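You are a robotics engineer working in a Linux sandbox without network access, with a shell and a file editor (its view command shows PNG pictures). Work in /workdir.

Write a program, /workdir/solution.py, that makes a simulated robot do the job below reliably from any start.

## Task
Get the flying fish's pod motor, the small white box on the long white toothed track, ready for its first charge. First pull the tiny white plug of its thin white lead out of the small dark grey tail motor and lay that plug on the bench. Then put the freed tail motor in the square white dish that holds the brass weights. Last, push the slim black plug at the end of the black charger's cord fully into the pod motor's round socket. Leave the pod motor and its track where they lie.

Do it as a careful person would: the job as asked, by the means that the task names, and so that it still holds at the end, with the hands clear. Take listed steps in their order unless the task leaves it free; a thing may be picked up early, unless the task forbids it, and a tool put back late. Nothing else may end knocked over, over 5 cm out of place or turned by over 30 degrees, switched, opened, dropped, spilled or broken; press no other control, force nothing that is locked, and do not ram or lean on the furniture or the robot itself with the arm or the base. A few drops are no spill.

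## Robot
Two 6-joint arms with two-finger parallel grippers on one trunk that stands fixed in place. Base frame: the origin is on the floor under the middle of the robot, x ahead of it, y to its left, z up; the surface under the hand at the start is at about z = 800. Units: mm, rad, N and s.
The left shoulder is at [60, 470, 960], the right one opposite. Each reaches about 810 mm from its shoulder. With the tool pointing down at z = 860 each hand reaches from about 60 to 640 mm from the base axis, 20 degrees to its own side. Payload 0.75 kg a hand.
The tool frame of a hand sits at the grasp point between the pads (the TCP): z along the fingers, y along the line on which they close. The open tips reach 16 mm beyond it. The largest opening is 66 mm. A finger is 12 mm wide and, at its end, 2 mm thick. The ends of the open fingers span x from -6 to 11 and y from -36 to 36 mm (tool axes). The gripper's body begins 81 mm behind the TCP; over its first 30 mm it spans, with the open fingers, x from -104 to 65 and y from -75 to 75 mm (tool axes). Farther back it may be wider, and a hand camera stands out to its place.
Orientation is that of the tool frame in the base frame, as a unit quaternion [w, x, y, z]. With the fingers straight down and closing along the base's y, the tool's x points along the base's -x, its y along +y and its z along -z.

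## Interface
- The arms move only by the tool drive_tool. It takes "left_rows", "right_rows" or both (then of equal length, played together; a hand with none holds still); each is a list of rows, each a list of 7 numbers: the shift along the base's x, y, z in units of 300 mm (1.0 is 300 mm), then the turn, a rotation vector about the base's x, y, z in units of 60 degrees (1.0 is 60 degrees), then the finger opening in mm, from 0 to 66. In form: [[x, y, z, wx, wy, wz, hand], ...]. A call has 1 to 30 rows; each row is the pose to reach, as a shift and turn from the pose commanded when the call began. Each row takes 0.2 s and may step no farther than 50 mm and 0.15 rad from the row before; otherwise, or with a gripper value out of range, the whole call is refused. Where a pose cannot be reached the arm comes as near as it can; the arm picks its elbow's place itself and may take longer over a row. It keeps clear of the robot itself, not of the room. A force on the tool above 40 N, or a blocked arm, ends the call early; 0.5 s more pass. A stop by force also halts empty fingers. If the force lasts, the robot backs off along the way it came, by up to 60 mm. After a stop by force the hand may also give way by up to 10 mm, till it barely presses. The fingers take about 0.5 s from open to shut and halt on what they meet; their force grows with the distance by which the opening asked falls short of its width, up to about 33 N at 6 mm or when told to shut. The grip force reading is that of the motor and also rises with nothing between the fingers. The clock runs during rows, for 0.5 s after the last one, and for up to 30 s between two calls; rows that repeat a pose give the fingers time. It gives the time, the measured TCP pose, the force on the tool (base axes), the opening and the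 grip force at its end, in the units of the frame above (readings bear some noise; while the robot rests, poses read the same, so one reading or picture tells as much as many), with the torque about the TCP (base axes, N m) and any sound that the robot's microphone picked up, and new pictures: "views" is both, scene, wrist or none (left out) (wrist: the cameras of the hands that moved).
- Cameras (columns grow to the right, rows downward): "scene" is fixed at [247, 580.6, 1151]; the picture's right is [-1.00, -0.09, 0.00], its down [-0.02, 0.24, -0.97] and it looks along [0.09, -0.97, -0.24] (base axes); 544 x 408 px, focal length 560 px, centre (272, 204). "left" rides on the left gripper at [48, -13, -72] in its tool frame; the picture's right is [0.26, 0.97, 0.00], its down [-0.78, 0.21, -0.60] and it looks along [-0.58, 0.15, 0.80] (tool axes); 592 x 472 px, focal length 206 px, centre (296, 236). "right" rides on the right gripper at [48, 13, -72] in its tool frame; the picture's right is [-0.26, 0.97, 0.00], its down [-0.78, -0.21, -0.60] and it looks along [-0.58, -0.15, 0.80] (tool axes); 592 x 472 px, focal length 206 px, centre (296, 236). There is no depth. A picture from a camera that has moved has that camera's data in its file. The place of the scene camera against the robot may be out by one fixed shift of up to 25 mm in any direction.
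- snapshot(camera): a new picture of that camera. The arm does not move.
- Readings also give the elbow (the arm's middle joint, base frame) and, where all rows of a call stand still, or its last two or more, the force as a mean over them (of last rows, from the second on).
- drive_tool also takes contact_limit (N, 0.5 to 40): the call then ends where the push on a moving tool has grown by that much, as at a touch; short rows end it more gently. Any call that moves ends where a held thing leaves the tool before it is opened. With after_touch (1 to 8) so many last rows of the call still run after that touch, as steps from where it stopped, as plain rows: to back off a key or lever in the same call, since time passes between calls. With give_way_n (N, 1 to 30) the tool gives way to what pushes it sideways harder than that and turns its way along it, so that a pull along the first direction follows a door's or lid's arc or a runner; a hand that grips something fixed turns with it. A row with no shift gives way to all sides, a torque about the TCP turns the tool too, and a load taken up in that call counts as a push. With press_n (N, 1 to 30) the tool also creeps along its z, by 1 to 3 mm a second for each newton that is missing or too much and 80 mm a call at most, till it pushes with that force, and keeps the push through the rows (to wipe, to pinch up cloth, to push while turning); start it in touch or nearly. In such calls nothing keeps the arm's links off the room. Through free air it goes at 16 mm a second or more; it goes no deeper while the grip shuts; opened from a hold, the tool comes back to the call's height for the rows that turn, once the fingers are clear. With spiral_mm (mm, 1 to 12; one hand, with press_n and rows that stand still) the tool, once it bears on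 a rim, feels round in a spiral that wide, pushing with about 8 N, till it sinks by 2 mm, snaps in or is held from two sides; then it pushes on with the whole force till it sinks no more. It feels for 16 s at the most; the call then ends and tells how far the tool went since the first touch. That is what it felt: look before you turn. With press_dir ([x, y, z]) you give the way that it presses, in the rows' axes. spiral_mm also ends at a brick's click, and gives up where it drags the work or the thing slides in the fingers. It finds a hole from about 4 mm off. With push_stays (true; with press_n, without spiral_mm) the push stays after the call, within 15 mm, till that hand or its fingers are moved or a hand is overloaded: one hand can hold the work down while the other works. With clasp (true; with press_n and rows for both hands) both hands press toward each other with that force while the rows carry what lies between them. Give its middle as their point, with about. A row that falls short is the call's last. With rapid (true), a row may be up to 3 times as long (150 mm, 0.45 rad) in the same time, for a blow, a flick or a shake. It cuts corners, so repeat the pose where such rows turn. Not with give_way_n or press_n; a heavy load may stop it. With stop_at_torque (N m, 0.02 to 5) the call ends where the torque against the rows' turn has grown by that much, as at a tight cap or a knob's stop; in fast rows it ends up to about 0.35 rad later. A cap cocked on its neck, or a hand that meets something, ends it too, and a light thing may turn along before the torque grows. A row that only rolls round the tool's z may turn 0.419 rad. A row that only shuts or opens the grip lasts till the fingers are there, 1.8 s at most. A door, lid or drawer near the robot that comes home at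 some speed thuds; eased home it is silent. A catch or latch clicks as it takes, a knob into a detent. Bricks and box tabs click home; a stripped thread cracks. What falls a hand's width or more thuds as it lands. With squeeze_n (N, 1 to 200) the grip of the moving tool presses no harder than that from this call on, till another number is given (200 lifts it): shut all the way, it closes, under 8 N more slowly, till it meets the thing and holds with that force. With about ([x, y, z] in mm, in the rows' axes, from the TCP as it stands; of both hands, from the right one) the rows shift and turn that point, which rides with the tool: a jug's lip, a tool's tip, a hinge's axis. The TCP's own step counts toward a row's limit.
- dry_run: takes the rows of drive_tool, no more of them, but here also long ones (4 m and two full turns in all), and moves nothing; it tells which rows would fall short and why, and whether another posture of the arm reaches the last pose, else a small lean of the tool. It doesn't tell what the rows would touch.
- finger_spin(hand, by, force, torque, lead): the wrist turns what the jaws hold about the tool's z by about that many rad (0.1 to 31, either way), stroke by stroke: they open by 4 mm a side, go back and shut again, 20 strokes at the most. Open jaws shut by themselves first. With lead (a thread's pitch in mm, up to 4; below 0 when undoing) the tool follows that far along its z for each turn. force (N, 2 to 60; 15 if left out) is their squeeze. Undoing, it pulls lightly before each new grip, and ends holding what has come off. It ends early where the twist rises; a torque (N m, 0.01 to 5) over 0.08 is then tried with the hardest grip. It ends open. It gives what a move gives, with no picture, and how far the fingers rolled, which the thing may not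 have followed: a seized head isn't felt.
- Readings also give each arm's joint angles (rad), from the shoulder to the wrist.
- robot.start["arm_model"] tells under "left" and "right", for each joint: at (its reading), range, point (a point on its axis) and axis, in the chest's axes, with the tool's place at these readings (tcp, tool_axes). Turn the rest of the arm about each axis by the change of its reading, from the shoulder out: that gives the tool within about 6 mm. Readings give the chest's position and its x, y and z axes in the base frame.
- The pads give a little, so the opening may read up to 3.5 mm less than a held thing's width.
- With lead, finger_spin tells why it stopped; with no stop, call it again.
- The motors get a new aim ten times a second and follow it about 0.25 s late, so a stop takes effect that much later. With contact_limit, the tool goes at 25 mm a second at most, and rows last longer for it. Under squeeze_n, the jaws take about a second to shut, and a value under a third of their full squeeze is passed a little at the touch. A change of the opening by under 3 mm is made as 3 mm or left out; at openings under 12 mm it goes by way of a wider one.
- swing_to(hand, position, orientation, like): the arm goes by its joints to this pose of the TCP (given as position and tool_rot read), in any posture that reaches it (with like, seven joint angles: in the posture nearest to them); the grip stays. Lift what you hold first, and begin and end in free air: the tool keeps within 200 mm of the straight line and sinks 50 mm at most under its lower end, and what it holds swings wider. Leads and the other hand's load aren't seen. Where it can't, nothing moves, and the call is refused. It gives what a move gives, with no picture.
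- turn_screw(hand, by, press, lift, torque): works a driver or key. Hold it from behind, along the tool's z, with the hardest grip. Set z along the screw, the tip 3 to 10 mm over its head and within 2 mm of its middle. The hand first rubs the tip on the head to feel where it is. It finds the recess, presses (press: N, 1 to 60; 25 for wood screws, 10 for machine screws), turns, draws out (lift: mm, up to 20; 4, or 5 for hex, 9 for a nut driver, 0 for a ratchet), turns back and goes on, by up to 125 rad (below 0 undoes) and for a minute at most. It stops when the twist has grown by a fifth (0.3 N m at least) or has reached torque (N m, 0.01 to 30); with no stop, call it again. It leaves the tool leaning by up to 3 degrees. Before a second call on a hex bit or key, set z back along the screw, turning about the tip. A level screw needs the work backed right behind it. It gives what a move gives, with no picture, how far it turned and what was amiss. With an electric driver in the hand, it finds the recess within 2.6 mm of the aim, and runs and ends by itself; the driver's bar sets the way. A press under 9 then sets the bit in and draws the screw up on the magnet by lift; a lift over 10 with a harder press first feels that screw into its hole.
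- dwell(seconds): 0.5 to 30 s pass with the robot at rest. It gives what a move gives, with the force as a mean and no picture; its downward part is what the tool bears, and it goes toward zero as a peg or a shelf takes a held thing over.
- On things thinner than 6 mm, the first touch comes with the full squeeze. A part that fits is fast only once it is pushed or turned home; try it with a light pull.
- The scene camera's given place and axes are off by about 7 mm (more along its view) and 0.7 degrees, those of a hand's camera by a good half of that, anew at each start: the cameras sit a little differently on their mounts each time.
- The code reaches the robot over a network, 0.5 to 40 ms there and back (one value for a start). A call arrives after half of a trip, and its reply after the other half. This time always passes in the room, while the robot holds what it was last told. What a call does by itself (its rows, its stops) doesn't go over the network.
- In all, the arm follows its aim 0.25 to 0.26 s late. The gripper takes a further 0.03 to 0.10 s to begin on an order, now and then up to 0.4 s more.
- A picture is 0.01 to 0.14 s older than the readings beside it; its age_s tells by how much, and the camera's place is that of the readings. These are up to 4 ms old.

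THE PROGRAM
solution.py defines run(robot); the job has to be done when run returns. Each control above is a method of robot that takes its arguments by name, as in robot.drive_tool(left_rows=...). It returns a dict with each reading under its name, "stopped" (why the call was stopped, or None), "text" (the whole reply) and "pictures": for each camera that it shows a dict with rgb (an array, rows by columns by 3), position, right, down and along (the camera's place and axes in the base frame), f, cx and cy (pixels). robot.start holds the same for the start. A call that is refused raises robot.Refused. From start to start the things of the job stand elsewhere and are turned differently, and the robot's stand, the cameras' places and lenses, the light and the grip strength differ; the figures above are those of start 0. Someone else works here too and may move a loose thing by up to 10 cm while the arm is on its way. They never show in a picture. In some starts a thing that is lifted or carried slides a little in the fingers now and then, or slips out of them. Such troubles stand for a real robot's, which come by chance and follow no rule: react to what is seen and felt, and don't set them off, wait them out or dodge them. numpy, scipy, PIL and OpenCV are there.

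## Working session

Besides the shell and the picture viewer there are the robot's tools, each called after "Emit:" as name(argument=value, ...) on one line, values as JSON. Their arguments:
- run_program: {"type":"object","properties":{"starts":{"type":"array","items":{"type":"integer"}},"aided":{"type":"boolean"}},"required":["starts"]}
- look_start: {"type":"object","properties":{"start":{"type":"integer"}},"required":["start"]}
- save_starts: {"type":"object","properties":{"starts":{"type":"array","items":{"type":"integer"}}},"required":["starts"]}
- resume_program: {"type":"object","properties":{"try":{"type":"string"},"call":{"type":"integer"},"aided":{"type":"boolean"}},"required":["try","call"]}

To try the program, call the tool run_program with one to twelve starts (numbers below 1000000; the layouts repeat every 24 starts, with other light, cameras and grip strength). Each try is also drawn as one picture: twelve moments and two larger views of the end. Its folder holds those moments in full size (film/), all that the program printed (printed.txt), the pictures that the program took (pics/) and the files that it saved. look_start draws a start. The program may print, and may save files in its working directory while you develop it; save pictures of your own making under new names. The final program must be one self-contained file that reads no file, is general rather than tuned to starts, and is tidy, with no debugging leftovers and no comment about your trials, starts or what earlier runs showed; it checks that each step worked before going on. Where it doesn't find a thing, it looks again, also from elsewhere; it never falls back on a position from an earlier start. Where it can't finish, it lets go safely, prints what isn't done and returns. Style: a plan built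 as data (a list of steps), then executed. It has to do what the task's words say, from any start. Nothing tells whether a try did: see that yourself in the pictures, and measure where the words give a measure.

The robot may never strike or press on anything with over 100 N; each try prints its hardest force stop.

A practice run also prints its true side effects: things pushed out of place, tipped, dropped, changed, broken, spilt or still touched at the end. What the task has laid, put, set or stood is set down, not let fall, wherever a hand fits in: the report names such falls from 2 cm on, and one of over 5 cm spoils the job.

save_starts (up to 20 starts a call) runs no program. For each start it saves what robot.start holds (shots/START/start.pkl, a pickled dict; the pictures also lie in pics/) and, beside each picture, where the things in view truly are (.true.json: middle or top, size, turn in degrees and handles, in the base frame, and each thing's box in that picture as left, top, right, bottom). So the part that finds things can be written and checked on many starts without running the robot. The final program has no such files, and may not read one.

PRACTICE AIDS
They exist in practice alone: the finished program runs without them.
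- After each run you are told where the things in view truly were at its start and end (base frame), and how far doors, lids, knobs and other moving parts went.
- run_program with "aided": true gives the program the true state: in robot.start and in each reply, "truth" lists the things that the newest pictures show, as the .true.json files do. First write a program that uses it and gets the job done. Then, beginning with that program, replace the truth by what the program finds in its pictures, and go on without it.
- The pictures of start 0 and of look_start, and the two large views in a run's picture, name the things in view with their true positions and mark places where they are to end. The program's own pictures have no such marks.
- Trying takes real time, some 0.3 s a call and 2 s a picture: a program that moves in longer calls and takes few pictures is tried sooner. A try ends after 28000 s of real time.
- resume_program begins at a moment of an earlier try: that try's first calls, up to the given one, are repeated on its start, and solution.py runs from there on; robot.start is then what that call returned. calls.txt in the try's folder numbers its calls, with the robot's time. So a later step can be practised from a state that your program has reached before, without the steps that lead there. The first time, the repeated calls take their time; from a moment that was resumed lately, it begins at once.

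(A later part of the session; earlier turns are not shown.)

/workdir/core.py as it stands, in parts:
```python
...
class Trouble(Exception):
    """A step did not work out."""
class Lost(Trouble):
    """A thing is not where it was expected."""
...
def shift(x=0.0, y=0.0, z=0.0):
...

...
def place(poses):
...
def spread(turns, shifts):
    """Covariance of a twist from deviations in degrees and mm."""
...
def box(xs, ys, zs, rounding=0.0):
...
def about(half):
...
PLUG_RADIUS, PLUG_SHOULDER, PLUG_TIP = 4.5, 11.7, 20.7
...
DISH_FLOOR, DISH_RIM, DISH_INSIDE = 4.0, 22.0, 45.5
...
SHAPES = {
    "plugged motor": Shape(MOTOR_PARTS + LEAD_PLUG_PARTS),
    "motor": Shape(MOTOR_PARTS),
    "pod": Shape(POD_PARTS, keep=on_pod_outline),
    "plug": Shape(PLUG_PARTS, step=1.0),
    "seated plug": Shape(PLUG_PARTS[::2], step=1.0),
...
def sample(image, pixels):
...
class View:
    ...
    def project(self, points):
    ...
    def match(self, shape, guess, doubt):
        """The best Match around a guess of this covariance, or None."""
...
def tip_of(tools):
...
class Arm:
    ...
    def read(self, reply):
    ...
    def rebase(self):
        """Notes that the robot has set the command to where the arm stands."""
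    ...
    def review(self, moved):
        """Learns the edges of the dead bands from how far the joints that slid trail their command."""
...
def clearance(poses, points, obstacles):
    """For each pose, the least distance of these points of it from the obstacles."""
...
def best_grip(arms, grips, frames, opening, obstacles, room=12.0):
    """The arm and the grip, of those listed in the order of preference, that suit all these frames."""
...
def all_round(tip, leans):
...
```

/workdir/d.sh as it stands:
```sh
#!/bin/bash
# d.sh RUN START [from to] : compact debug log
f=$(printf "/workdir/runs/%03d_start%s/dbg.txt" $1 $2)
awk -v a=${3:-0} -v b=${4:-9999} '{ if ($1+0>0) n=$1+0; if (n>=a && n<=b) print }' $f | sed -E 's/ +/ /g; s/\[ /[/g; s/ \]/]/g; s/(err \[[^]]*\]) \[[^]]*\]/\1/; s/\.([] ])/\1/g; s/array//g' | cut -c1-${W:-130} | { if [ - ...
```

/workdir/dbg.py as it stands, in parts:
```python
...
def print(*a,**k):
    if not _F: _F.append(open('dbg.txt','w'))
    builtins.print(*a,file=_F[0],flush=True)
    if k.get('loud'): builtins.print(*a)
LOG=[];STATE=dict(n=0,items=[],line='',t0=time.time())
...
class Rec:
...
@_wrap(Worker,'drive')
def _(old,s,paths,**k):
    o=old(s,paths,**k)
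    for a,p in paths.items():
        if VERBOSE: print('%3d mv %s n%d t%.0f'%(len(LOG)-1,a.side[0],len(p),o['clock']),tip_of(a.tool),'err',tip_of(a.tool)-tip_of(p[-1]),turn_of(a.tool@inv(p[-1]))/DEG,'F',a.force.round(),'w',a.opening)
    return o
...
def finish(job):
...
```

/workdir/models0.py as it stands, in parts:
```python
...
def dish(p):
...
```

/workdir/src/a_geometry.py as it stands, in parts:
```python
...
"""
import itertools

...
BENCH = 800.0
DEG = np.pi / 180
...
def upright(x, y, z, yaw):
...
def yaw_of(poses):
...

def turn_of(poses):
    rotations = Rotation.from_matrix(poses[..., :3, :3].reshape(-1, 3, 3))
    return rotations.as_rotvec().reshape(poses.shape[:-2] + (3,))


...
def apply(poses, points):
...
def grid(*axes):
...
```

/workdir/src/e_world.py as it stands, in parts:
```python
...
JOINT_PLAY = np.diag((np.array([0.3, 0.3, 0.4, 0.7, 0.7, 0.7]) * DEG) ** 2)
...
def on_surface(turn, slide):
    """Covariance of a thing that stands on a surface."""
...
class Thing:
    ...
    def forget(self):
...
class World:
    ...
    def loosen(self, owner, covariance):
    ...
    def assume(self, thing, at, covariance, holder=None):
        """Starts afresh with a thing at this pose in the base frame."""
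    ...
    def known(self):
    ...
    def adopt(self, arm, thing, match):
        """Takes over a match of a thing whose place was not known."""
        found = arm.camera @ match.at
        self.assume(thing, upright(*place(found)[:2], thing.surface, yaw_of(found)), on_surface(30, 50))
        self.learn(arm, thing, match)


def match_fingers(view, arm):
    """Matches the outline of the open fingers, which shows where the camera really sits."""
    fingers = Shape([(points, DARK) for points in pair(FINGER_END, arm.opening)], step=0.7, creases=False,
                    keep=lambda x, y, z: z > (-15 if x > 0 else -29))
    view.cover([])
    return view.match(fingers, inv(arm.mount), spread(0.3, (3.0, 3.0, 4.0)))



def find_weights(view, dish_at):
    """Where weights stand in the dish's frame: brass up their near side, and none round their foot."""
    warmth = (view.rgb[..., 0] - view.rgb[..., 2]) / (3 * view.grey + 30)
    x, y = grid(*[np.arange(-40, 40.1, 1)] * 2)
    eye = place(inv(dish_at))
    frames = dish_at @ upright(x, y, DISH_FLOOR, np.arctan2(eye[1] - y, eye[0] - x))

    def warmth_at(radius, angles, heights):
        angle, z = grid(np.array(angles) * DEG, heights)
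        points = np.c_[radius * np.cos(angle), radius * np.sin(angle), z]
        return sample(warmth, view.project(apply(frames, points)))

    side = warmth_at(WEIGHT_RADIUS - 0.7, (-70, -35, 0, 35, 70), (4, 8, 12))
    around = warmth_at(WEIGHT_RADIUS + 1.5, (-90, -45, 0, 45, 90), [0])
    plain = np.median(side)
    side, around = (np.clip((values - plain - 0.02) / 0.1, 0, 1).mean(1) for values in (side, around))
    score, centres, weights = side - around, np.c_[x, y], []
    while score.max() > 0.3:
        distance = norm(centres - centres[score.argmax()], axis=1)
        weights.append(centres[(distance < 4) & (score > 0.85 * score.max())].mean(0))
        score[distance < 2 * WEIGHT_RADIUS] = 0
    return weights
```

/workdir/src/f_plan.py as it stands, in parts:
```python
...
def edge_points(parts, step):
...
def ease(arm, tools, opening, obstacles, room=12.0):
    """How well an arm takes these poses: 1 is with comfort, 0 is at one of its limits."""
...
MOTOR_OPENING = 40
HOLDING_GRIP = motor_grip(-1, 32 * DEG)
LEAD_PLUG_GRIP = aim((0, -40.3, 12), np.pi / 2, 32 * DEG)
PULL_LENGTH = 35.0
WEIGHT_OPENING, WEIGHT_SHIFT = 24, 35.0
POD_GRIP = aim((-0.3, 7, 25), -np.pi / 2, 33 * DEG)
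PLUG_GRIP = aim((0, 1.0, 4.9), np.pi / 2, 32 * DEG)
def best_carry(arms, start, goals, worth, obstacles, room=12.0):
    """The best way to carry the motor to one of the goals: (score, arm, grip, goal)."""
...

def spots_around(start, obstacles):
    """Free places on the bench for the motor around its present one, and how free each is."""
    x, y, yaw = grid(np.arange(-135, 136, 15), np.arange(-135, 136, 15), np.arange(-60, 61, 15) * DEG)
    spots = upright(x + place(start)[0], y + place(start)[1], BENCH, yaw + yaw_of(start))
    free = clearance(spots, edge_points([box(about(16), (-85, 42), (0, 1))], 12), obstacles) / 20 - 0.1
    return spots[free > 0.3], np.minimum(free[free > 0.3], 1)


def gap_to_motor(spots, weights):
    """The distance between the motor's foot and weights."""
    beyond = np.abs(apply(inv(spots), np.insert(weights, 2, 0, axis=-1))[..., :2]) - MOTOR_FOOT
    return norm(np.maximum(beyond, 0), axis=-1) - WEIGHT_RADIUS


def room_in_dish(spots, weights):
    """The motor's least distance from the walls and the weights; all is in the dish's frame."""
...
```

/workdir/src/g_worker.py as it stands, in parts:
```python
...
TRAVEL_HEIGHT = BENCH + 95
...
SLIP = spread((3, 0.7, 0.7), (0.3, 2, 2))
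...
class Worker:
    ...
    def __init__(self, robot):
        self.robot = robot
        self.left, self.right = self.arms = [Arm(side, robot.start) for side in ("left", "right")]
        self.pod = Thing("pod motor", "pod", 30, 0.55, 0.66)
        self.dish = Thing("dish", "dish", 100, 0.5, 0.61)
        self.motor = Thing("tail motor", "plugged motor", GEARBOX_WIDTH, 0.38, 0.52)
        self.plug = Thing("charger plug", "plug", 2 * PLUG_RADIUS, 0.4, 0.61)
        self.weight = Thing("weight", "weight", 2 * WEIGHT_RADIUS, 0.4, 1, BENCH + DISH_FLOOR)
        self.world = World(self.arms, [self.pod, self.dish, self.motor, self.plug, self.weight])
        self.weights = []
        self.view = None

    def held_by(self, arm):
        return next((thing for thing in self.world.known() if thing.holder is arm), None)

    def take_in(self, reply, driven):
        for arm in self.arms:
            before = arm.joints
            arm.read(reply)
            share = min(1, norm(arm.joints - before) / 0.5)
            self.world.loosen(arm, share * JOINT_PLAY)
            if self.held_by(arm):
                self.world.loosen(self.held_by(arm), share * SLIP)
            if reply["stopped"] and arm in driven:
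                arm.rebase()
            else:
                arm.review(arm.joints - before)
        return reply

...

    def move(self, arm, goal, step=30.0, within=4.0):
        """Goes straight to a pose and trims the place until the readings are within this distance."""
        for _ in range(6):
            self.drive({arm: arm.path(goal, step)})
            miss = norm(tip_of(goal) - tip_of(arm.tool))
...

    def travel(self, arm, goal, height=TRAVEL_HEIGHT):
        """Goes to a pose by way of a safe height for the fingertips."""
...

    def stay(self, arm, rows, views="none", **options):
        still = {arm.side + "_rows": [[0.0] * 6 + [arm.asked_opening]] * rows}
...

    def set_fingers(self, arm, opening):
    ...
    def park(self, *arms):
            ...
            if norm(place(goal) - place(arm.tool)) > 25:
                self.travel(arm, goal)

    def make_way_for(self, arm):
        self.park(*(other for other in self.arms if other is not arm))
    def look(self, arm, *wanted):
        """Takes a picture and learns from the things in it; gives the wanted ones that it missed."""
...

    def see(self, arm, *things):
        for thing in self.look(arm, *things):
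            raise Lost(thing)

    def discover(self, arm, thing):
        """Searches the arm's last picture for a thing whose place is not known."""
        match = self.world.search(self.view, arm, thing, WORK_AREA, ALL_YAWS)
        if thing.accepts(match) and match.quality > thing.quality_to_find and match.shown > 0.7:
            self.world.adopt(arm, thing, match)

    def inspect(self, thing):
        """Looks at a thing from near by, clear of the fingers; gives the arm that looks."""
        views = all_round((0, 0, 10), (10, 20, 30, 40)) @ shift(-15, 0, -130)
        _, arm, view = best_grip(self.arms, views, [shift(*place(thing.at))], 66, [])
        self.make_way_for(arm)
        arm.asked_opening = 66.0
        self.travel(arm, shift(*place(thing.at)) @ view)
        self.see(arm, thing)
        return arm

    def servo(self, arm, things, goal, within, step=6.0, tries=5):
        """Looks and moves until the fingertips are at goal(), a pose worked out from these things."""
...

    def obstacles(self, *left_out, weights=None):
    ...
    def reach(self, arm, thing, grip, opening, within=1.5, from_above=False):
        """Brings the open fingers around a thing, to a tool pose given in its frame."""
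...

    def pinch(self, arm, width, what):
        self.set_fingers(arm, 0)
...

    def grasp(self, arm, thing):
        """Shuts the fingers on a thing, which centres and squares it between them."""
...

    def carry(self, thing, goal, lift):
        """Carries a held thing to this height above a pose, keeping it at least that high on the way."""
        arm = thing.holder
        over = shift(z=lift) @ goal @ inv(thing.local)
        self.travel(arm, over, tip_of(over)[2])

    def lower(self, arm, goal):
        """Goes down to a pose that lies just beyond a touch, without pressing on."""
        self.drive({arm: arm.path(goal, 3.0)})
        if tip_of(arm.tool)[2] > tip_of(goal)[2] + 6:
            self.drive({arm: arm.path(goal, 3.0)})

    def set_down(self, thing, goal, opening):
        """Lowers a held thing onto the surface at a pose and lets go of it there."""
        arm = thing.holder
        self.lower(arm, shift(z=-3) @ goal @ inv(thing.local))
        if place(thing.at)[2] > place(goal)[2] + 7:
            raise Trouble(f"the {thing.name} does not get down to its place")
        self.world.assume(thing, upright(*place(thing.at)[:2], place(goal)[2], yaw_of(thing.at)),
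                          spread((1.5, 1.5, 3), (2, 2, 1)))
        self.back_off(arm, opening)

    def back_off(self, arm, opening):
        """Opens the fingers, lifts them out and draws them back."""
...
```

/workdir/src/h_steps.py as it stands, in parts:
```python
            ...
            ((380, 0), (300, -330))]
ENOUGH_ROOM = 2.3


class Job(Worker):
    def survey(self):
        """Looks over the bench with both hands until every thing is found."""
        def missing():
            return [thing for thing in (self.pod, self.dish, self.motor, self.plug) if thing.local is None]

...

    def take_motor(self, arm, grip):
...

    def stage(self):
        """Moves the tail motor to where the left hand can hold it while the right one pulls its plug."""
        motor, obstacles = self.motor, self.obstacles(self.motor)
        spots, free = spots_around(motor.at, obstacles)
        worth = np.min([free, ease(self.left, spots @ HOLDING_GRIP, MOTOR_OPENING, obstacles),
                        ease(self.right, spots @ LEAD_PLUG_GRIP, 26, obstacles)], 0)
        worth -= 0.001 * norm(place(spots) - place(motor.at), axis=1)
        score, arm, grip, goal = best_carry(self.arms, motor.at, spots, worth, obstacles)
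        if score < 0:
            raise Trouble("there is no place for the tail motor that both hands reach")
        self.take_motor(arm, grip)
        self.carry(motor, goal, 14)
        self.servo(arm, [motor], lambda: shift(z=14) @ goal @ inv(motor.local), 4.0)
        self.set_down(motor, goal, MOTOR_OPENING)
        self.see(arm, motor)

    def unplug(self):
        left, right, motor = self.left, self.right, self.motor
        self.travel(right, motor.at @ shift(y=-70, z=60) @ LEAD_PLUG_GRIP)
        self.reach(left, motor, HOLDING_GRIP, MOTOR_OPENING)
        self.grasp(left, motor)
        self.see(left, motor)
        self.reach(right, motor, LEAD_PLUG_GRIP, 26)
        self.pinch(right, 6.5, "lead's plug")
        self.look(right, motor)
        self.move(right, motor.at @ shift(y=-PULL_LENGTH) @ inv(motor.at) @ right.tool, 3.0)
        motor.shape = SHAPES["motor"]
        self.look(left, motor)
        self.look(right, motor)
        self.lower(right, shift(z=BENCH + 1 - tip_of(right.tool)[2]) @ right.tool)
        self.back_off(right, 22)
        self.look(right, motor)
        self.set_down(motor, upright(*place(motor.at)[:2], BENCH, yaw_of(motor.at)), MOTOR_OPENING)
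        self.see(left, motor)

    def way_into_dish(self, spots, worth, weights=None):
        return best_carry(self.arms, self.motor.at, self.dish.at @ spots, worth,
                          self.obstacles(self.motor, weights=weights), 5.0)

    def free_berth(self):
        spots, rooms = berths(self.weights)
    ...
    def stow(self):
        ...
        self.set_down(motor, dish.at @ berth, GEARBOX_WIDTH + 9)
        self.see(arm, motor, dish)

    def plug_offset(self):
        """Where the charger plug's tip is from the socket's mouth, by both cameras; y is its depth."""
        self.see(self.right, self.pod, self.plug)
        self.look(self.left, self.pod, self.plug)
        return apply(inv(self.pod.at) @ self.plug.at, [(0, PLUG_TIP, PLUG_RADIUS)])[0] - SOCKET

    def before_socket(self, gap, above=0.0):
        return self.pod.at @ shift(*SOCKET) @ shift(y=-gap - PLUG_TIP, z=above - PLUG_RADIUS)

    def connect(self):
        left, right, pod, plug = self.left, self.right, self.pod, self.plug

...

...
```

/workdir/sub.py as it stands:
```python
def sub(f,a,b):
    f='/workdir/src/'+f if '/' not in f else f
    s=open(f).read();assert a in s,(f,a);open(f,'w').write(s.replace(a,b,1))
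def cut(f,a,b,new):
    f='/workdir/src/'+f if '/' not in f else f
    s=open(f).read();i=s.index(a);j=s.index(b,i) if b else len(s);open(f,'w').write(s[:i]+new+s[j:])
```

```bash
cd /workdir
python3 - <<'E'
from sub import *
sub('e_world.py','while score.max() > 0.3:','while score.max() > 0.5:')
sub('e_world.py','''(3.0, 3.0, 4.0)))



def''','''(3.0, 3.0, 4.0)))


def''')
g='g_worker.py'
cut(g,'    def take_in','    def move','''    def take_in(self, reply, driven, touching=False):
        """Updates the arms from a reply and makes sure that the hands still have what they held."""
        for arm in self.arms:
            before = arm.joints
            arm.read(reply)
            share = min(1, norm(arm.joints - before) / 0.5)
            self.world.loosen(arm, share * JOINT_PLAY)
            if self.held_by(arm):
                self.world.loosen(self.held_by(arm), share * SLIP)
            if reply["stopped"] and arm in driven:
                arm.rebase()
            else:
                arm.review((arm.joints - before) * (not touching))
        for thing in self.world.known():
            if thing.holder and thing.holder.opening < thing.width - 5:
                thing.forget()
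                raise Trouble(f"the {thing.name} has slipped out of the fingers")
        return reply

    def drive(self, paths, touching=False):
        """Plays tool paths, {arm: poses}, together."""
        length = max(map(len, paths.values()))
        for first in range(0, length, 28):
            indices = [*range(first, min(first + 28, length))]
            indices.append(indices[-1])
            rows = {arm.side + "_rows": arm.rows(path[np.minimum(indices, len(path) - 1)])
                    for arm, path in paths.items()}
            reply = self.take_in(self.robot.drive_tool(views="none", **rows), paths, touching)
            if reply["stopped"]:
                raise Trouble(f"a move was stopped: {reply['stopped']}")

''')
cut(g,'    def travel','    def stay','''    def travel(self, arm, goal, height=TRAVEL_HEIGHT, within=8.0):
        """Goes to a pose by way of a safe height for the fingertips."""
        for end in (arm.tool, goal):
            rise = height - tip_of(end)[2]
            if rise > 3:
                self.move(arm, shift(z=rise) @ end, 25, within)
        self.move(arm, goal, 25, within)

''')
cut(g,'    def see','    def discover','''    def see(self, arm, *things):
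        """Finds these things again, if need be in a second picture and a little farther off."""
        missed = self.look(arm, *things)
        for thing in missed:
            self.world.loosen(thing, spread(6, 4) if thing.holder else on_surface(6, 6))
        for thing in missed and self.look(arm, *missed):
            raise Lost(thing)

''')
cut(g,'    def inspect','    def servo','''    def inspect(self, thing):
        """Looks at a thing from near by and at a slant, clear of the fingers; gives the arm that looks."""
        views = all_round((0, 0, 10), (42, -27)) @ shift(-15, 0, -120)
        _, arm, view = best_grip(self.arms, views, [shift(*place(thing.at))], 66, [])
        self.make_way_for(arm)
        arm.asked_opening = 66.0
        self.travel(arm, shift(*place(thing.at)) @ view, within=15.0)
        self.see(arm, thing)
        return arm

''')
sub(g,'''                self.travel(arm, goal)

    def make_way''','''                self.travel(arm, goal, within=15.0)

    def make_way''')
cut(g,'    def carry','    def set_down','''    def carry(self, thing, goal, lift):
        """Carries a held thing to this height above a pose, as low as the things on the way allow."""
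        arm = thing.holder
        over = shift(z=lift) @ goal @ inv(thing.local)
        way, height = arm.path(over, 10) @ thing.local, place(goal)[2] + lift
        way[:, 2, 3] = 0
        while clearance(shift(z=height) @ way, thing.shape.point[::5], self.obstacles(thing)).min() < 4:
            height += 2
        self.travel(arm, over, height + tip_of(over)[2] - place(goal)[2] - lift, 4.0)

    def lower(self, arm, goal):
        """Goes down to a pose that lies just beyond a touch, without pressing on."""
        self.drive({arm: arm.path(goal, 3.0)}, touching=True)
        if tip_of(arm.tool)[2] > tip_of(goal)[2] + 6:
            self.drive({arm: arm.path(goal, 3.0)}, touching=True)

''')
E
grep -n "o=old(s,paths" dbg.py; sed -i "s/if VERBOSE: print('%3d mv %s n%d t%.0f'%(len(LOG)-1,a.side\[0\],len(p),o\['clock'\])/if VERBOSE: print('%3d mv %s n%d t%.0f'%(len(LOG)-1,a.side[0],len(p),LOG[-1][2]['clock'])/; s/def _(old,s,paths,\*\*k):/def _(old,s,paths,*aa,**k):/; s/o=old(s,paths,\*\*k)/o=old(s,paths,*aa,**k)/" dbg.py; cat sh.py; Q=1 ./d.sh 12 0 | tail -75
```

```text
37:    o=old(s,paths,**k)
import sys,glob
from mont import *
d=glob.glob('runs/%03d_start%s'%(int(sys.argv[1]),sys.argv[2]))[0];F=sorted(glob.glob(d+'/o*.jpg'))
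if len(sys.argv)>3:
    a=sys.argv[3]
    if '-' in a: lo,hi=map(int,a.split('-'));F=[f for f in F if lo<=int(f[-7:-4])<=hi]
    else: F=[f for f in F if int(f[-7:-4]) in map(int,a.split(','))]
n=len(F);c=2 if n<=4 else 3 if n<=9 else 4
mont(F[:16],c,'v/a.png',min(1,1600/c/800))
== survey
 2 look l
 search pod motor ('q0.37 s0.98 m3', ([546.3, 186.9, 776.2]), 92)
 search dish ('q0.77 s0.83 m4', ([455.2, -13.2, 799.5]), 98)
 search tail motor ('q0.65 s1.00 m0', ([500.2, -117.9, 799.8]), 2)
 search charger plug ('q0.52 s1.00 m0', ([549.4, 254.8, 799.9]), -33)
 3 look r | dish d305 q0.95 s0.63 e4.4/2.8 m2 | tail d282 q0.68 s1.00 e4.6/1.6 m4
 search pod motor ('q0.33 s0.99 m0', ([475.1, -64.7, 799.9]), 112)
 search charger plug ('q0.55 s1.00 m0', ([433.5, -65.8, 800]), -85)
 5 look l | dish d328 q0.78 s0.84 e2.5/0.3 m0
 search pod motor ('q0.89 s1.00 m2', ([343.5, -23.2, 801.7]), -1)
 search charger plug ('q0.53 s1.00 m0', ([482.9, -151.3, 800]), -177)
 6 look r | pod d339 q0.88 s0.73 e2.5/0.3 m1 | dish d380 q0.82 s0.75 e1.4/0.4 m2
 search charger plug ('q0.75 s1.00 m0', ([360.7, -260.9, 800]), -1)
== stage
 12 look r | tail d164 q0.59 s1.00 e2.2/1.1 m2 | pod d255 q0.67 s0.72 e3.4/1.2 m6
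 14 look r | tail d128 q0.61 s1.00 e1.8/0.7 m2
 21 look r | tail d125 q0.65 s1.00 e0.4/0.4 m1
 22 fingers r 0 -> 21.0 32.9 [483.4 -128.7 818.6] F [-3 -2 -1]
 25 look r | tail d125 q0.64 s0.84 e1.1/1.1 m1
 27 fingers r 40 -> 40.0 0.0 [406 -113.3 814.7] F [0 1 5]
 30 look r | tail d179 q0.66 s1.00 e2.8/2.2 m1 | dish d204 q0.82 s0.69 e1.7/0.6 m1
== unplug
 37 look l | tail d155 q0.58 s1.00 e2.6/2.6 m7 | pod d170 q0.87 s0.73 e2.2/1.0 m4 | char d232 q0.76 s1.00 e3.0/0.6 m4
 39 look l | tail d118 q0.57 s1.00 e1.0/0.9 m3 | pod d150 q0.69 s0.61 e0.4/0.3 m1 | char d204 q0.66 s1.00 e1.1/0.2 m2
 41 look l | tail d115 q0.58 s1.00 e0.5/0.5 m2 | char d202 q0.65 s1.00 e0.7/0.2 m1
 42 fingers l 0 -> 21.0 32.7 [407.5 -114.7 818.6] F [-15 24 2]
 43 look l | tail d115 q0.57 s0.84 e0.5/0.6 m0 | char d202 q0.67 s1.00 e0.5/0.1 m0
 47 look r | tail d174 q0.58 s0.80 e6.8/1.8 m6
 49 look r | tail d172 q0.56 s0.76 e0.4/0.3 m0
 51 look r | tail d131 q0.64 s0.71 e4.0/0.5 m5
 54 look r | tail d129 q0.64 s0.68 e2.6/0.5 m6
 56 look r | tail d129 q0.61 s0.70 e0.4/0.2 m1
 57 fingers r 0 -> 5.9 33.3 [436.3 -145.4 812.5] F [14 7 -1]
 58 look r | tail d129 q0.66 s0.58 e0.8/0.2 m1
 ! 59 None ['heard: pop']
 60 look l | tail d115 q0.58 s0.81 e0.1/0.6 m1 | char d202 q0.66 s1.00 e1.0/0.2 m0
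 61 look r | tail d147 q0.67 s0.60 e1.4/1.5 m8 | char d188 q0.57 s1.00 e3.0/0.6 m8
 63 fingers r 22 -> 21.8 0.0 [461.5 -168.4 803.5] F [6 2 8]
 66 look r | tail d196 q0.67 s0.68 e4.2/0.4 m4 | char d226 q0.59 s1.00 e1.4/0.2 m2
 68 fingers l 40 -> 40.0 0.0 [410.6 -115.3 817] F [9 -15 0]
 72 look l | tail d173 q0.61 s1.00 e1.8/0.6 m0 | pod d187 q0.87 s0.74 e1.2/0.1 m1 | char d245 q0.80 s1.00 e1.8/0.3 m1
== make_room
 81 look r | dish d235 q0.89 s1.00 e2.8/0.4 m0 | pod d262 q0.90 s0.92 e1.1/0.4 m1 | tail d255 q0.63 s1.00 e1.6/0.5 m4 | char d346 
 weights [[-20.4, -20.2]]
== stow
 86 look r | tail d166 q0.61 s1.00 e1.6/1.9 m4 | dish d194 q0.74 s0.62 e2.6/1.2 m7
 88 look r | tail d128 q0.62 s1.00 e0.9/1.5 m9
 91 look r | tail d124 q0.62 s1.00 e0.7/0.6 m3
 92 fingers r 0 -> 21.0 32.7 [411.7 -115.9 820.1] F [4 4 -2]
 95 look r | tail d125 q0.64 s0.83 e0.9/1.5 m1 | dish d155 q0.76 s0.51 e2.3/0.4 m0
 96 look r | tail d125 q0.64 s0.83 e0.1/0.1 m0 | dish d157 q0.76 s0.51 e0.1/0.1 m0
103 look r | tail d125 q0.64 s0.83 e0.9/1.2 m1 | dish d144 q0.72 s0.55 e0.2/0.2 m0 | pod d179 q0.79 s0.60 e0.7/0.5 m1
107 look r | tail d125 q0.63 s0.83 e0.3/0.3 m0 | dish d145 q0.73 s0.53 e0.5/0.1 m0 | pod d180 q0.79 s0.60 e0.1/0.3 m1
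s.make_room,s.stow,s.connect): print('==',f.__name__);f()
 ~^^
 File "solution.py", line 1196, in stow
 self.set_down(motor, dish.at @ berth, GEARBOX_WIDTH + 9)
 ~~~~~~~~~~~~~^^^^^^^^^^^^^^^^^^^^^^^^^^^^^^^^^^^^^^^^^^^
 File "solution.py", line 1061, in set_down
 raise Trouble(f"the {thing.name} does not get down to its place")
<run_path>.Trouble: the tail motor does not get down to its place

est pod motor [345.6 -23.3 800.3] -0.6
est dish [455.4 -18.2 799.6] 94.5
est tail motor [445.6 -16.1 814.6] 3.9
est charger plug [362.8 -260.8 799.7] -0.3
offsets [([1.4, -0.7, 1.7, -2.2, -2.1, -1.1]), ([-1.6, 0.1, -0.3, 3.5, 2.7, 0.1])] calls 110 real 116
```

```bash
cd /workdir; python3 - <<'E'
from sub import *
g='g_worker.py'
sub(g,'''        self.weights = []
        self.view = None
''','''        self.weights = []
        self.view = None
        self.sounds = ""
''')
sub(g,'''        for arm in self.arms:
            before = arm.joints
            arm.read(reply)
''','''        self.sounds += str(reply.get("heard") or "")
        for arm in self.arms:
            before = arm.joints
            arm.read(reply)
''')
h='h_steps.py'
cut(h,'class Job(Worker):','    def survey','''class Job(Worker):
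    unplugged = connected = False

''')
cut(h,'    def stage','    def way_into_dish','''    def stage(self):
        """Moves the tail motor to where the left hand can hold it while the right one pulls its plug."""
        motor, obstacles = self.motor, self.obstacles(self.motor)

        def reached(spots):
            return np.minimum(ease(self.left, spots @ HOLDING_GRIP, MOTOR_OPENING, obstacles),
                              ease(self.right, spots @ LEAD_PLUG_GRIP, 26, obstacles))

        if min(reached(motor.at[None]), freedom(motor.at[None], obstacles)) > 0.4:
            return
        spots = spots_around(motor.at)
        free = freedom(spots, obstacles)
        spots, free = spots[free > 0.3], free[free > 0.3]
        worth = np.minimum(free, reached(spots)) - 0.001 * norm(place(spots) - place(motor.at), axis=1)
        score, arm, grip, goal = best_carry(self.arms, motor.at, spots, worth, obstacles)
        if score < 0:
            raise Trouble("there is no place for the tail motor that both hands reach")
        self.take_motor(arm, grip)
        self.carry(motor, goal, 14)
        self.servo(arm, [motor], lambda: shift(z=14) @ goal @ inv(motor.local), 4.0)
        self.set_down(motor, goal, MOTOR_OPENING)
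        self.see(arm, motor)

    def unplug(self):
        """The left hand holds the tail motor on the bench; the right one draws the lead's plug out."""
        left, right, motor = self.left, self.right, self.motor
        self.travel(right, motor.at @ shift(y=-70, z=60) @ LEAD_PLUG_GRIP)
        self.reach(left, motor, HOLDING_GRIP, MOTOR_OPENING)
        self.grasp(left, motor)
        self.see(left, motor)
        self.reach(right, motor, LEAD_PLUG_GRIP, 26)
        plug_shows = shows_lead_plug(self.view, inv(right.camera) @ motor.at)
        self.set_fingers(right, 0)
        if right.opening > 2 or plug_shows:
            self.pull_lead_plug()
        self.unplugged, motor.shape = True, SHAPES["motor"]
        self.lower(right, shift(z=BENCH + 1 - tip_of(right.tool)[2]) @ right.tool)
        self.back_off(right, 22)
        self.set_down(motor, level(motor.at, BENCH), MOTOR_OPENING)
        self.see(left, motor)

    def pull_lead_plug(self):
        """Pulls straight back; the plug is out if it is still in the fingers well away from the motor."""
        right, motor = self.right, self.motor
        self.check_grip(right, LEAD_PLUG_WIDTH, "lead's plug")
        self.move(right, motor.at @ shift(y=-PULL_LENGTH) @ inv(motor.at) @ right.tool, 3.0)
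        self.check_grip(right, LEAD_PLUG_WIDTH, "lead's plug")
        self.see(self.left, motor)
        if tip_of(inv(motor.at) @ right.tool)[1] > tip_of(LEAD_PLUG_GRIP)[1] - PULL_LENGTH / 2:
            raise Trouble("the lead's plug does not come out")

''')
sub(h,'''        self.see(arm, motor, dish)

    def plug_offset''','''        self.see(arm, motor, dish)

    def stowed(self):
        """Whether the tail motor stands free on the dish's floor."""
        at = inv(self.dish.at) @ self.motor.at
        return (not self.motor.holder and room_in_dish(at[None], [])[0] > -4
                and place(at)[2] < DISH_FLOOR + 6 and at[2, 2] > np.cos(12 * DEG))

    def plug_offset''')
cut(h,'    def connect',None,'''    def present_plug(self, gap, above=0.0):
        """The tool pose that brings the held charger plug's tip to this gap before the socket."""
        return self.before_socket(gap, above) @ inv(self.plug.local)

    def connect(self):
        """The right hand brings the charger's plug and pushes it in while the left one holds the pod."""
        left, right, pod, plug = self.left, self.right, self.pod, self.plug
        self.make_way_for(right)
        self.reach(right, plug, PLUG_GRIP, 30)
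        self.lower(right, shift(z=-3) @ right.tool)
        self.grasp(right, plug)
        self.see(right, plug)
        self.carry(plug, self.before_socket(50), 4)
        self.see(right, pod, plug)
        self.reach(left, pod, POD_GRIP, 58)
        self.pinch(left, pod.width, pod.name)
        self.world.loosen(pod, on_surface(2, 1.5))
        self.see(left, pod)
        self.move(right, self.present_plug(14, 2), 3.0, 1.5)
        self.plug_offset()
        if not any(self.enter_socket() and self.push_home() for _ in range(5)):
            raise Trouble("the charger plug does not go into the socket")
        plug.shape = SHAPES["seated plug"]
        self.world.assume(plug, self.before_socket(-SEATED_DEPTH), spread(3, 4))
        self.back_off(right, 24)
        self.world.loosen(pod, on_surface(2, 3))
        self.back_off(left, 58)
        self.connected = norm(self.plug_offset() - (0, SEATED_DEPTH, 0)) < 3

    def enter_socket(self):
        """Lines the plug up and feeds its tip in; tells whether it has entered."""
        right = self.right
        self.move(right, self.present_plug(6, 1), 3.0, 1.5)
        self.plug_offset()
        for _ in range(8):
            self.move(right, self.present_plug(3), 1.5, 1.0)
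            if norm(self.plug_offset()[::2]) < 0.9:
                break
        self.drive({right: right.path(self.present_plug(-6), 1.0)}, touching=True)
        self.world.loosen(self.pod, on_surface(0.5, 1))
        self.world.loosen(self.plug, spread(1, 1))
        offset = self.plug_offset()
        return offset[1] > 1.5 and norm(offset[::2]) < 2

    def push_home(self):
        """Pushes along the socket, harder each time, until the plug snaps in or is seen to be home."""
        right = self.right
        self.sounds = ""
        for force in (14, 21, 28):
            way = (right.reading @ inv(right.tool) @ self.pod.at)[:3, 1]
            self.stay(right, 12, press_n=force, press_dir=way.tolist())
            right.rebase()
            self.world.loosen(self.pod, on_surface(1.5, 2))
            self.world.loosen(self.plug, spread(1.5, 2))
            if "snap" in self.sounds:
                return True
            offset = self.plug_offset()
            if norm(offset[::2]) > 2.5:
                return False
        return offset[1] > SEATED_DEPTH - 1

    def put_back(self, thing):
        """Sets a held thing down again where it was taken up."""
        arm = thing.holder
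        if thing is self.plug:
            self.move(arm, thing.at @ shift(y=-15) @ inv(thing.local), 3.0)
        if norm(place(thing.at) - place(thing.taken_from)) > 8:
            self.carry(thing, thing.taken_from, 10)
        self.set_down(thing, thing.taken_from, thing.width + 12)

    def clear_hands(self):
        """Lets go of everything, low down, and parks the hands."""
        for arm in (self.right, self.left):
            for _ in range(3):
                with contextlib.suppress(Trouble, self.robot.Refused):
                    if self.held_by(arm):
                        self.put_back(self.held_by(arm))
                    elif tip_of(arm.tool)[2] < BENCH + 60:
                        self.back_off(arm, arm.opening + 14)
                    self.park(arm)
                    break

    def achieve(self, step):
        """Works through a step's actions, afresh after any trouble, until its check passes."""
        for _ in range(TRIES):
            try:
                self.survey()
                for action in step.actions:
                    if not step.check(self):
                        action(self)
                if step.check(self):
                    return True
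                raise Trouble("the result is not as it should be")
            except (Trouble, self.robot.Refused) as trouble:
                print(f"Trouble on the way to {step.goal}: {trouble}")
                self.clear_hands()
                for thing in (self.weight, getattr(trouble, "thing", self.weight)):
                    thing.forget()
        return False


# ---------------------------------------------------------------- the plan

Step = collections.namedtuple("Step", "goal actions check")

PLAN = [
    Step("pull the lead's plug out of the tail motor and lay it on the bench",
         [Job.stage, Job.unplug], lambda job: job.unplugged),
    Step("put the tail motor in the dish", [Job.make_room, Job.stow], Job.stowed),
    Step("push the charger's plug into the pod motor's socket", [Job.connect], lambda job: job.connected)]


def run(robot):
    job = Job(robot)
    left_to_do = list(itertools.dropwhile(job.achieve, PLAN))
    job.clear_hands()
    for step in left_to_do:
        print(f"Not done: {step.goal}")
    if not left_to_do:
        print("The job is done.")
''')
sub(h,'ENOUGH_ROOM = 2.3','ENOUGH_ROOM = 2.3\nSEATED_DEPTH = PLUG_TIP - PLUG_SHOULDER\nTRIES = 5')
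sub('a_geometry.py','import itertools','import collections\nimport contextlib\nimport itertools')
sub('a_geometry.py','''def turn_of(poses):''','''def level(at, z):
    return upright(*place(at)[:2], z, yaw_of(at))


def turn_of(poses):''')
cut(g,'    def pinch','    def grasp','''    def check_grip(self, arm, width, what):
        if not width - 4 <= arm.opening <= width + 2.5:
            raise Trouble(f"the {arm.side} fingers stand at {arm.opening} mm on the {what}")

    def pinch(self, arm, width, what):
        self.set_fingers(arm, 0)
        self.check_grip(arm, width, what)

''')
sub(g,'''        self.world.assume(thing, upright(*place(thing.at)[:2], place(goal)[2], yaw_of(thing.at)),
                          spread((1.5, 1.5, 3), (2, 2, 1)))''','''        self.world.assume(thing, level(thing.at, place(goal)[2]), spread((1.5, 1.5, 3), (2, 2, 1)))''')
sub('e_world.py','''        found = arm.camera @ match.at
        self.assume(thing, upright(*place(found)[:2], thing.surface, yaw_of(found)), on_surface(30, 50))''','''        self.assume(thing, level(arm.camera @ match.at, thing.surface), on_surface(30, 50))''')
f='f_plan.py'
cut(f,'def spots_around','def gap_to_motor','''def spots_around(start):
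    x, y, yaw = grid(np.arange(-135, 136, 15), np.arange(-135, 136, 15), np.arange(-60, 61, 15) * DEG)
    return upright(x + place(start)[0], y + place(start)[1], BENCH, yaw + yaw_of(start))


def freedom(spots, obstacles):
    """How free, up to 1, places on the bench are for the motor and for its plug when that is pulled."""
    outline = edge_points([box(about(16), (-85, 42), (0, 1))], 12)
    return np.minimum(clearance(spots, outline, obstacles) / 20 - 0.1, 1)


''')
sub(f,'PULL_LENGTH = 35.0','LEAD_PLUG_WIDTH, PULL_LENGTH = 6.5, 35.0')
sub('e_world.py','def find_weights','''def shows_lead_plug(view, motor_at):
    """Whether the place of the lead's plug on the tail motor is white."""
    top = apply(motor_at, box(about(1.5), (-40, -36), [18.3]))
    return np.median(sample(view.grey, view.project(top))) > 1.5 * np.median(view.grey[:160])


def find_weights''')
E
cat > exp.py <<'E'
_run=run
_Job_init=Job.__init__
def _init(s,r): _Job_init(s,r);STATE['job']=s
Job.__init__=_init
for _n in 'survey stage unplug make_room shift_weight stow connect enter_socket push_home clear_hands put_back'.split():
    def _mk(n):
        old=getattr(Job,n)
        def f(s,*a,**k):
            print('==',n,'t',LOG[-1][2]['clock']);r=old(s,*a,**k)
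            if r is not None: print('   ->',r)
            return r
        setattr(Job,n,f);return old,f
    _o,_f=_mk(_n)
    for _s in PLAN: _s.actions[:]=[_f if x is _o else x for x in _s.actions]
_slp=shows_lead_plug
def shows_lead_plug(view,at):
    top = apply(at, box(about(1.5), (-40, -36), [18.3]))
    print('    leadplug white',np.median(sample(view.grey, view.project(top))),np.median(view.grey[:160]));return _slp(view,at)
def run(robot):
    try: _run(Rec(robot))
    except Exception: print(traceback.format_exc()[-700:],loud=True)
    finish(STATE['job'])
E
sed -i "s/    if k.get('loud'): builtins.print(\*a)/    if k.get('loud') or str(a[0]).startswith(('Trouble','Not done','The job')): builtins.print(len(LOG)-1,*a)/" dbg.py; ./mk.sh
```

```text
(no output)
```

Emit:
run_program(starts=[0])

```text
start 0: the program ran to its end; ended at 392 s after 252 calls; force stops 1, the hardest at 40 N; side effects: none; picture: runs/013_start0/film.png
truly, at the start (base frame, mm): tail motor middle [490.0, -130.0, 813.0], turned 0.0 degrees; parts dish middle [459.0, -18.0, 811.0], turned 95.0 degrees; charger plug middle [370.0, -261.0, 805.0], turned 0.0 degrees; pod motor middle [354.0, -24.0, 823.0], turned 0.0 degrees; toothed track middle [350.0, -25.0, 802.0], slid to -0.0 (shut -130.0, open 140.0); brass ballast weight middle [439.0, -20.0, 811.0], turned 95.0 degrees; brass ballast weight middle [457.0, 2.0, 811.0], turned 95.0 degrees; brass ballast weight middle [481.0, -36.0, 811.0], turned 95.0 degrees; rocker arm middle [490.0, -130.0, 840.0], turned to 0.0 degrees (shut 0.0, open 35.0); battery lid catch middle [493.0, 177.0, 832.0], slid to 0.0 (shut 0.0, open 7.0); charger cord middle [346.0, -399.0, 803.0]; battery lid middle [496.0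, 210.0, 829.0], turned to -0.0 degrees (shut 0.0, open 105.0); dive key middle [536.0, 177.0, 829.0], slid to -0.0 (shut 0.0, open 2.0); tail lead middle [524.0, -117.0, 804.0]; climb key middle [559.0, 177.0, 829.0], slid to -0.0 (shut 0.0, open 2.0); remote control middle [530.0, 210.0, 814.0], turned -90.0 degrees
truly, at the end (base frame, mm): tail lead plug middle [415.0, -202.0, 803.0], turned 20.0 degrees; tail motor middle [396.0, -132.0, 814.0], turned 14.0 degrees; parts dish middle [459.0, -18.0, 811.0], turned 95.0 degrees; charger plug middle [370.0, -261.0, 805.0], turned 0.0 degrees; pod motor middle [354.0, -24.0, 823.0], turned 0.0 degrees; charger cord middle [346.0, -399.0, 803.0]; rocker arm middle [396.0, -133.0, 841.0], turned to -0.0 degrees (shut 0.0, open 35.0); pod power switch middle [347.0, -16.0, 843.0], slid to 0.0 (shut 0.0, open 6.0); remote control middle [530.0, 210.0, 814.0], turned -90.0 degrees; dive key middle [536.0, 177.0, 829.0], slid to -0.0 (shut 0.0, open 2.0); battery charger middle [509.0, -447.0, 815.0], turned -2.0 degrees; tail lead middle [496.0, -128.0, 803.0]; toothed track middle [350.0, -25.0, 802.0], slid to -0.0 (shut -130.0, open 140.0); climb key middle [559.0, 177.0, 829.0], slid to -0.0 (shut 0.0, open 2.0); brass ballast weight middle [456.0, -36.0, 811.0], turned 95.0 degrees; brass ballast weight middle [439.0, -20.0, 811.0], turned 95.0 degrees
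truly, parts that move: toothed track slides from -130 (shut) to 140 (open) mm: -0 at the start, -0 to -0 on the way, -0 at the end; rocker arm turns from 0 (shut) to 35 (open) degrees: 0 at the start, 0 to 0 on the way, -0 at the end; battery lid catch slides from 0 (shut) to 7 (open) mm: 0 at the start, 0 to 0 on the way, 0 at the end; battery lid turns from 0 (shut) to 105 (open) degrees: -0 at the start, -0 to -0 on the way, -0 at the end; dive key slides from 0 (shut) to 2 (open) mm: -0 at the start, -0 to -0 on the way, -0 at the end; climb key slides from 0 (shut) to 2 (open) mm: -0 at the start, -0 to -0 on the way, -0 at the end; tail right key slides from 0 (shut) to 2 (open) mm: -0 at the start, -0 to -0 on the way, -0 at the end; remote power switch slides from 0 (shut) to 8 (open) mm: 0 at the start, 0 to 0 on the way, 0 at the end
63 Trouble on the way to pull the lead's plug out of the tail motor and lay it on the bench: a move was stopped: stopped in row 4 (right hand): the force on the tool passed its limit at 40 N (the readings are from after the stop); the commanded pose is now the measured one
89 Trouble on the way to put the tail motor in the dish: the weight is not where it was expected
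102 Trouble on the way to put the tail motor in the dish: the weight is not where it was expected
118 Trouble on the way to put the tail motor in the dish: the weight is not where it was expected
131 Trouble on the way to put the tail motor in the dish: the weight is not where it was expected
240 Trouble on the way to put the tail motor in the dish: the right hand does not get to its place
252 Not done: put the tail motor in the dish
252 Not done: push the charger's plug into the pod motor's socket
```

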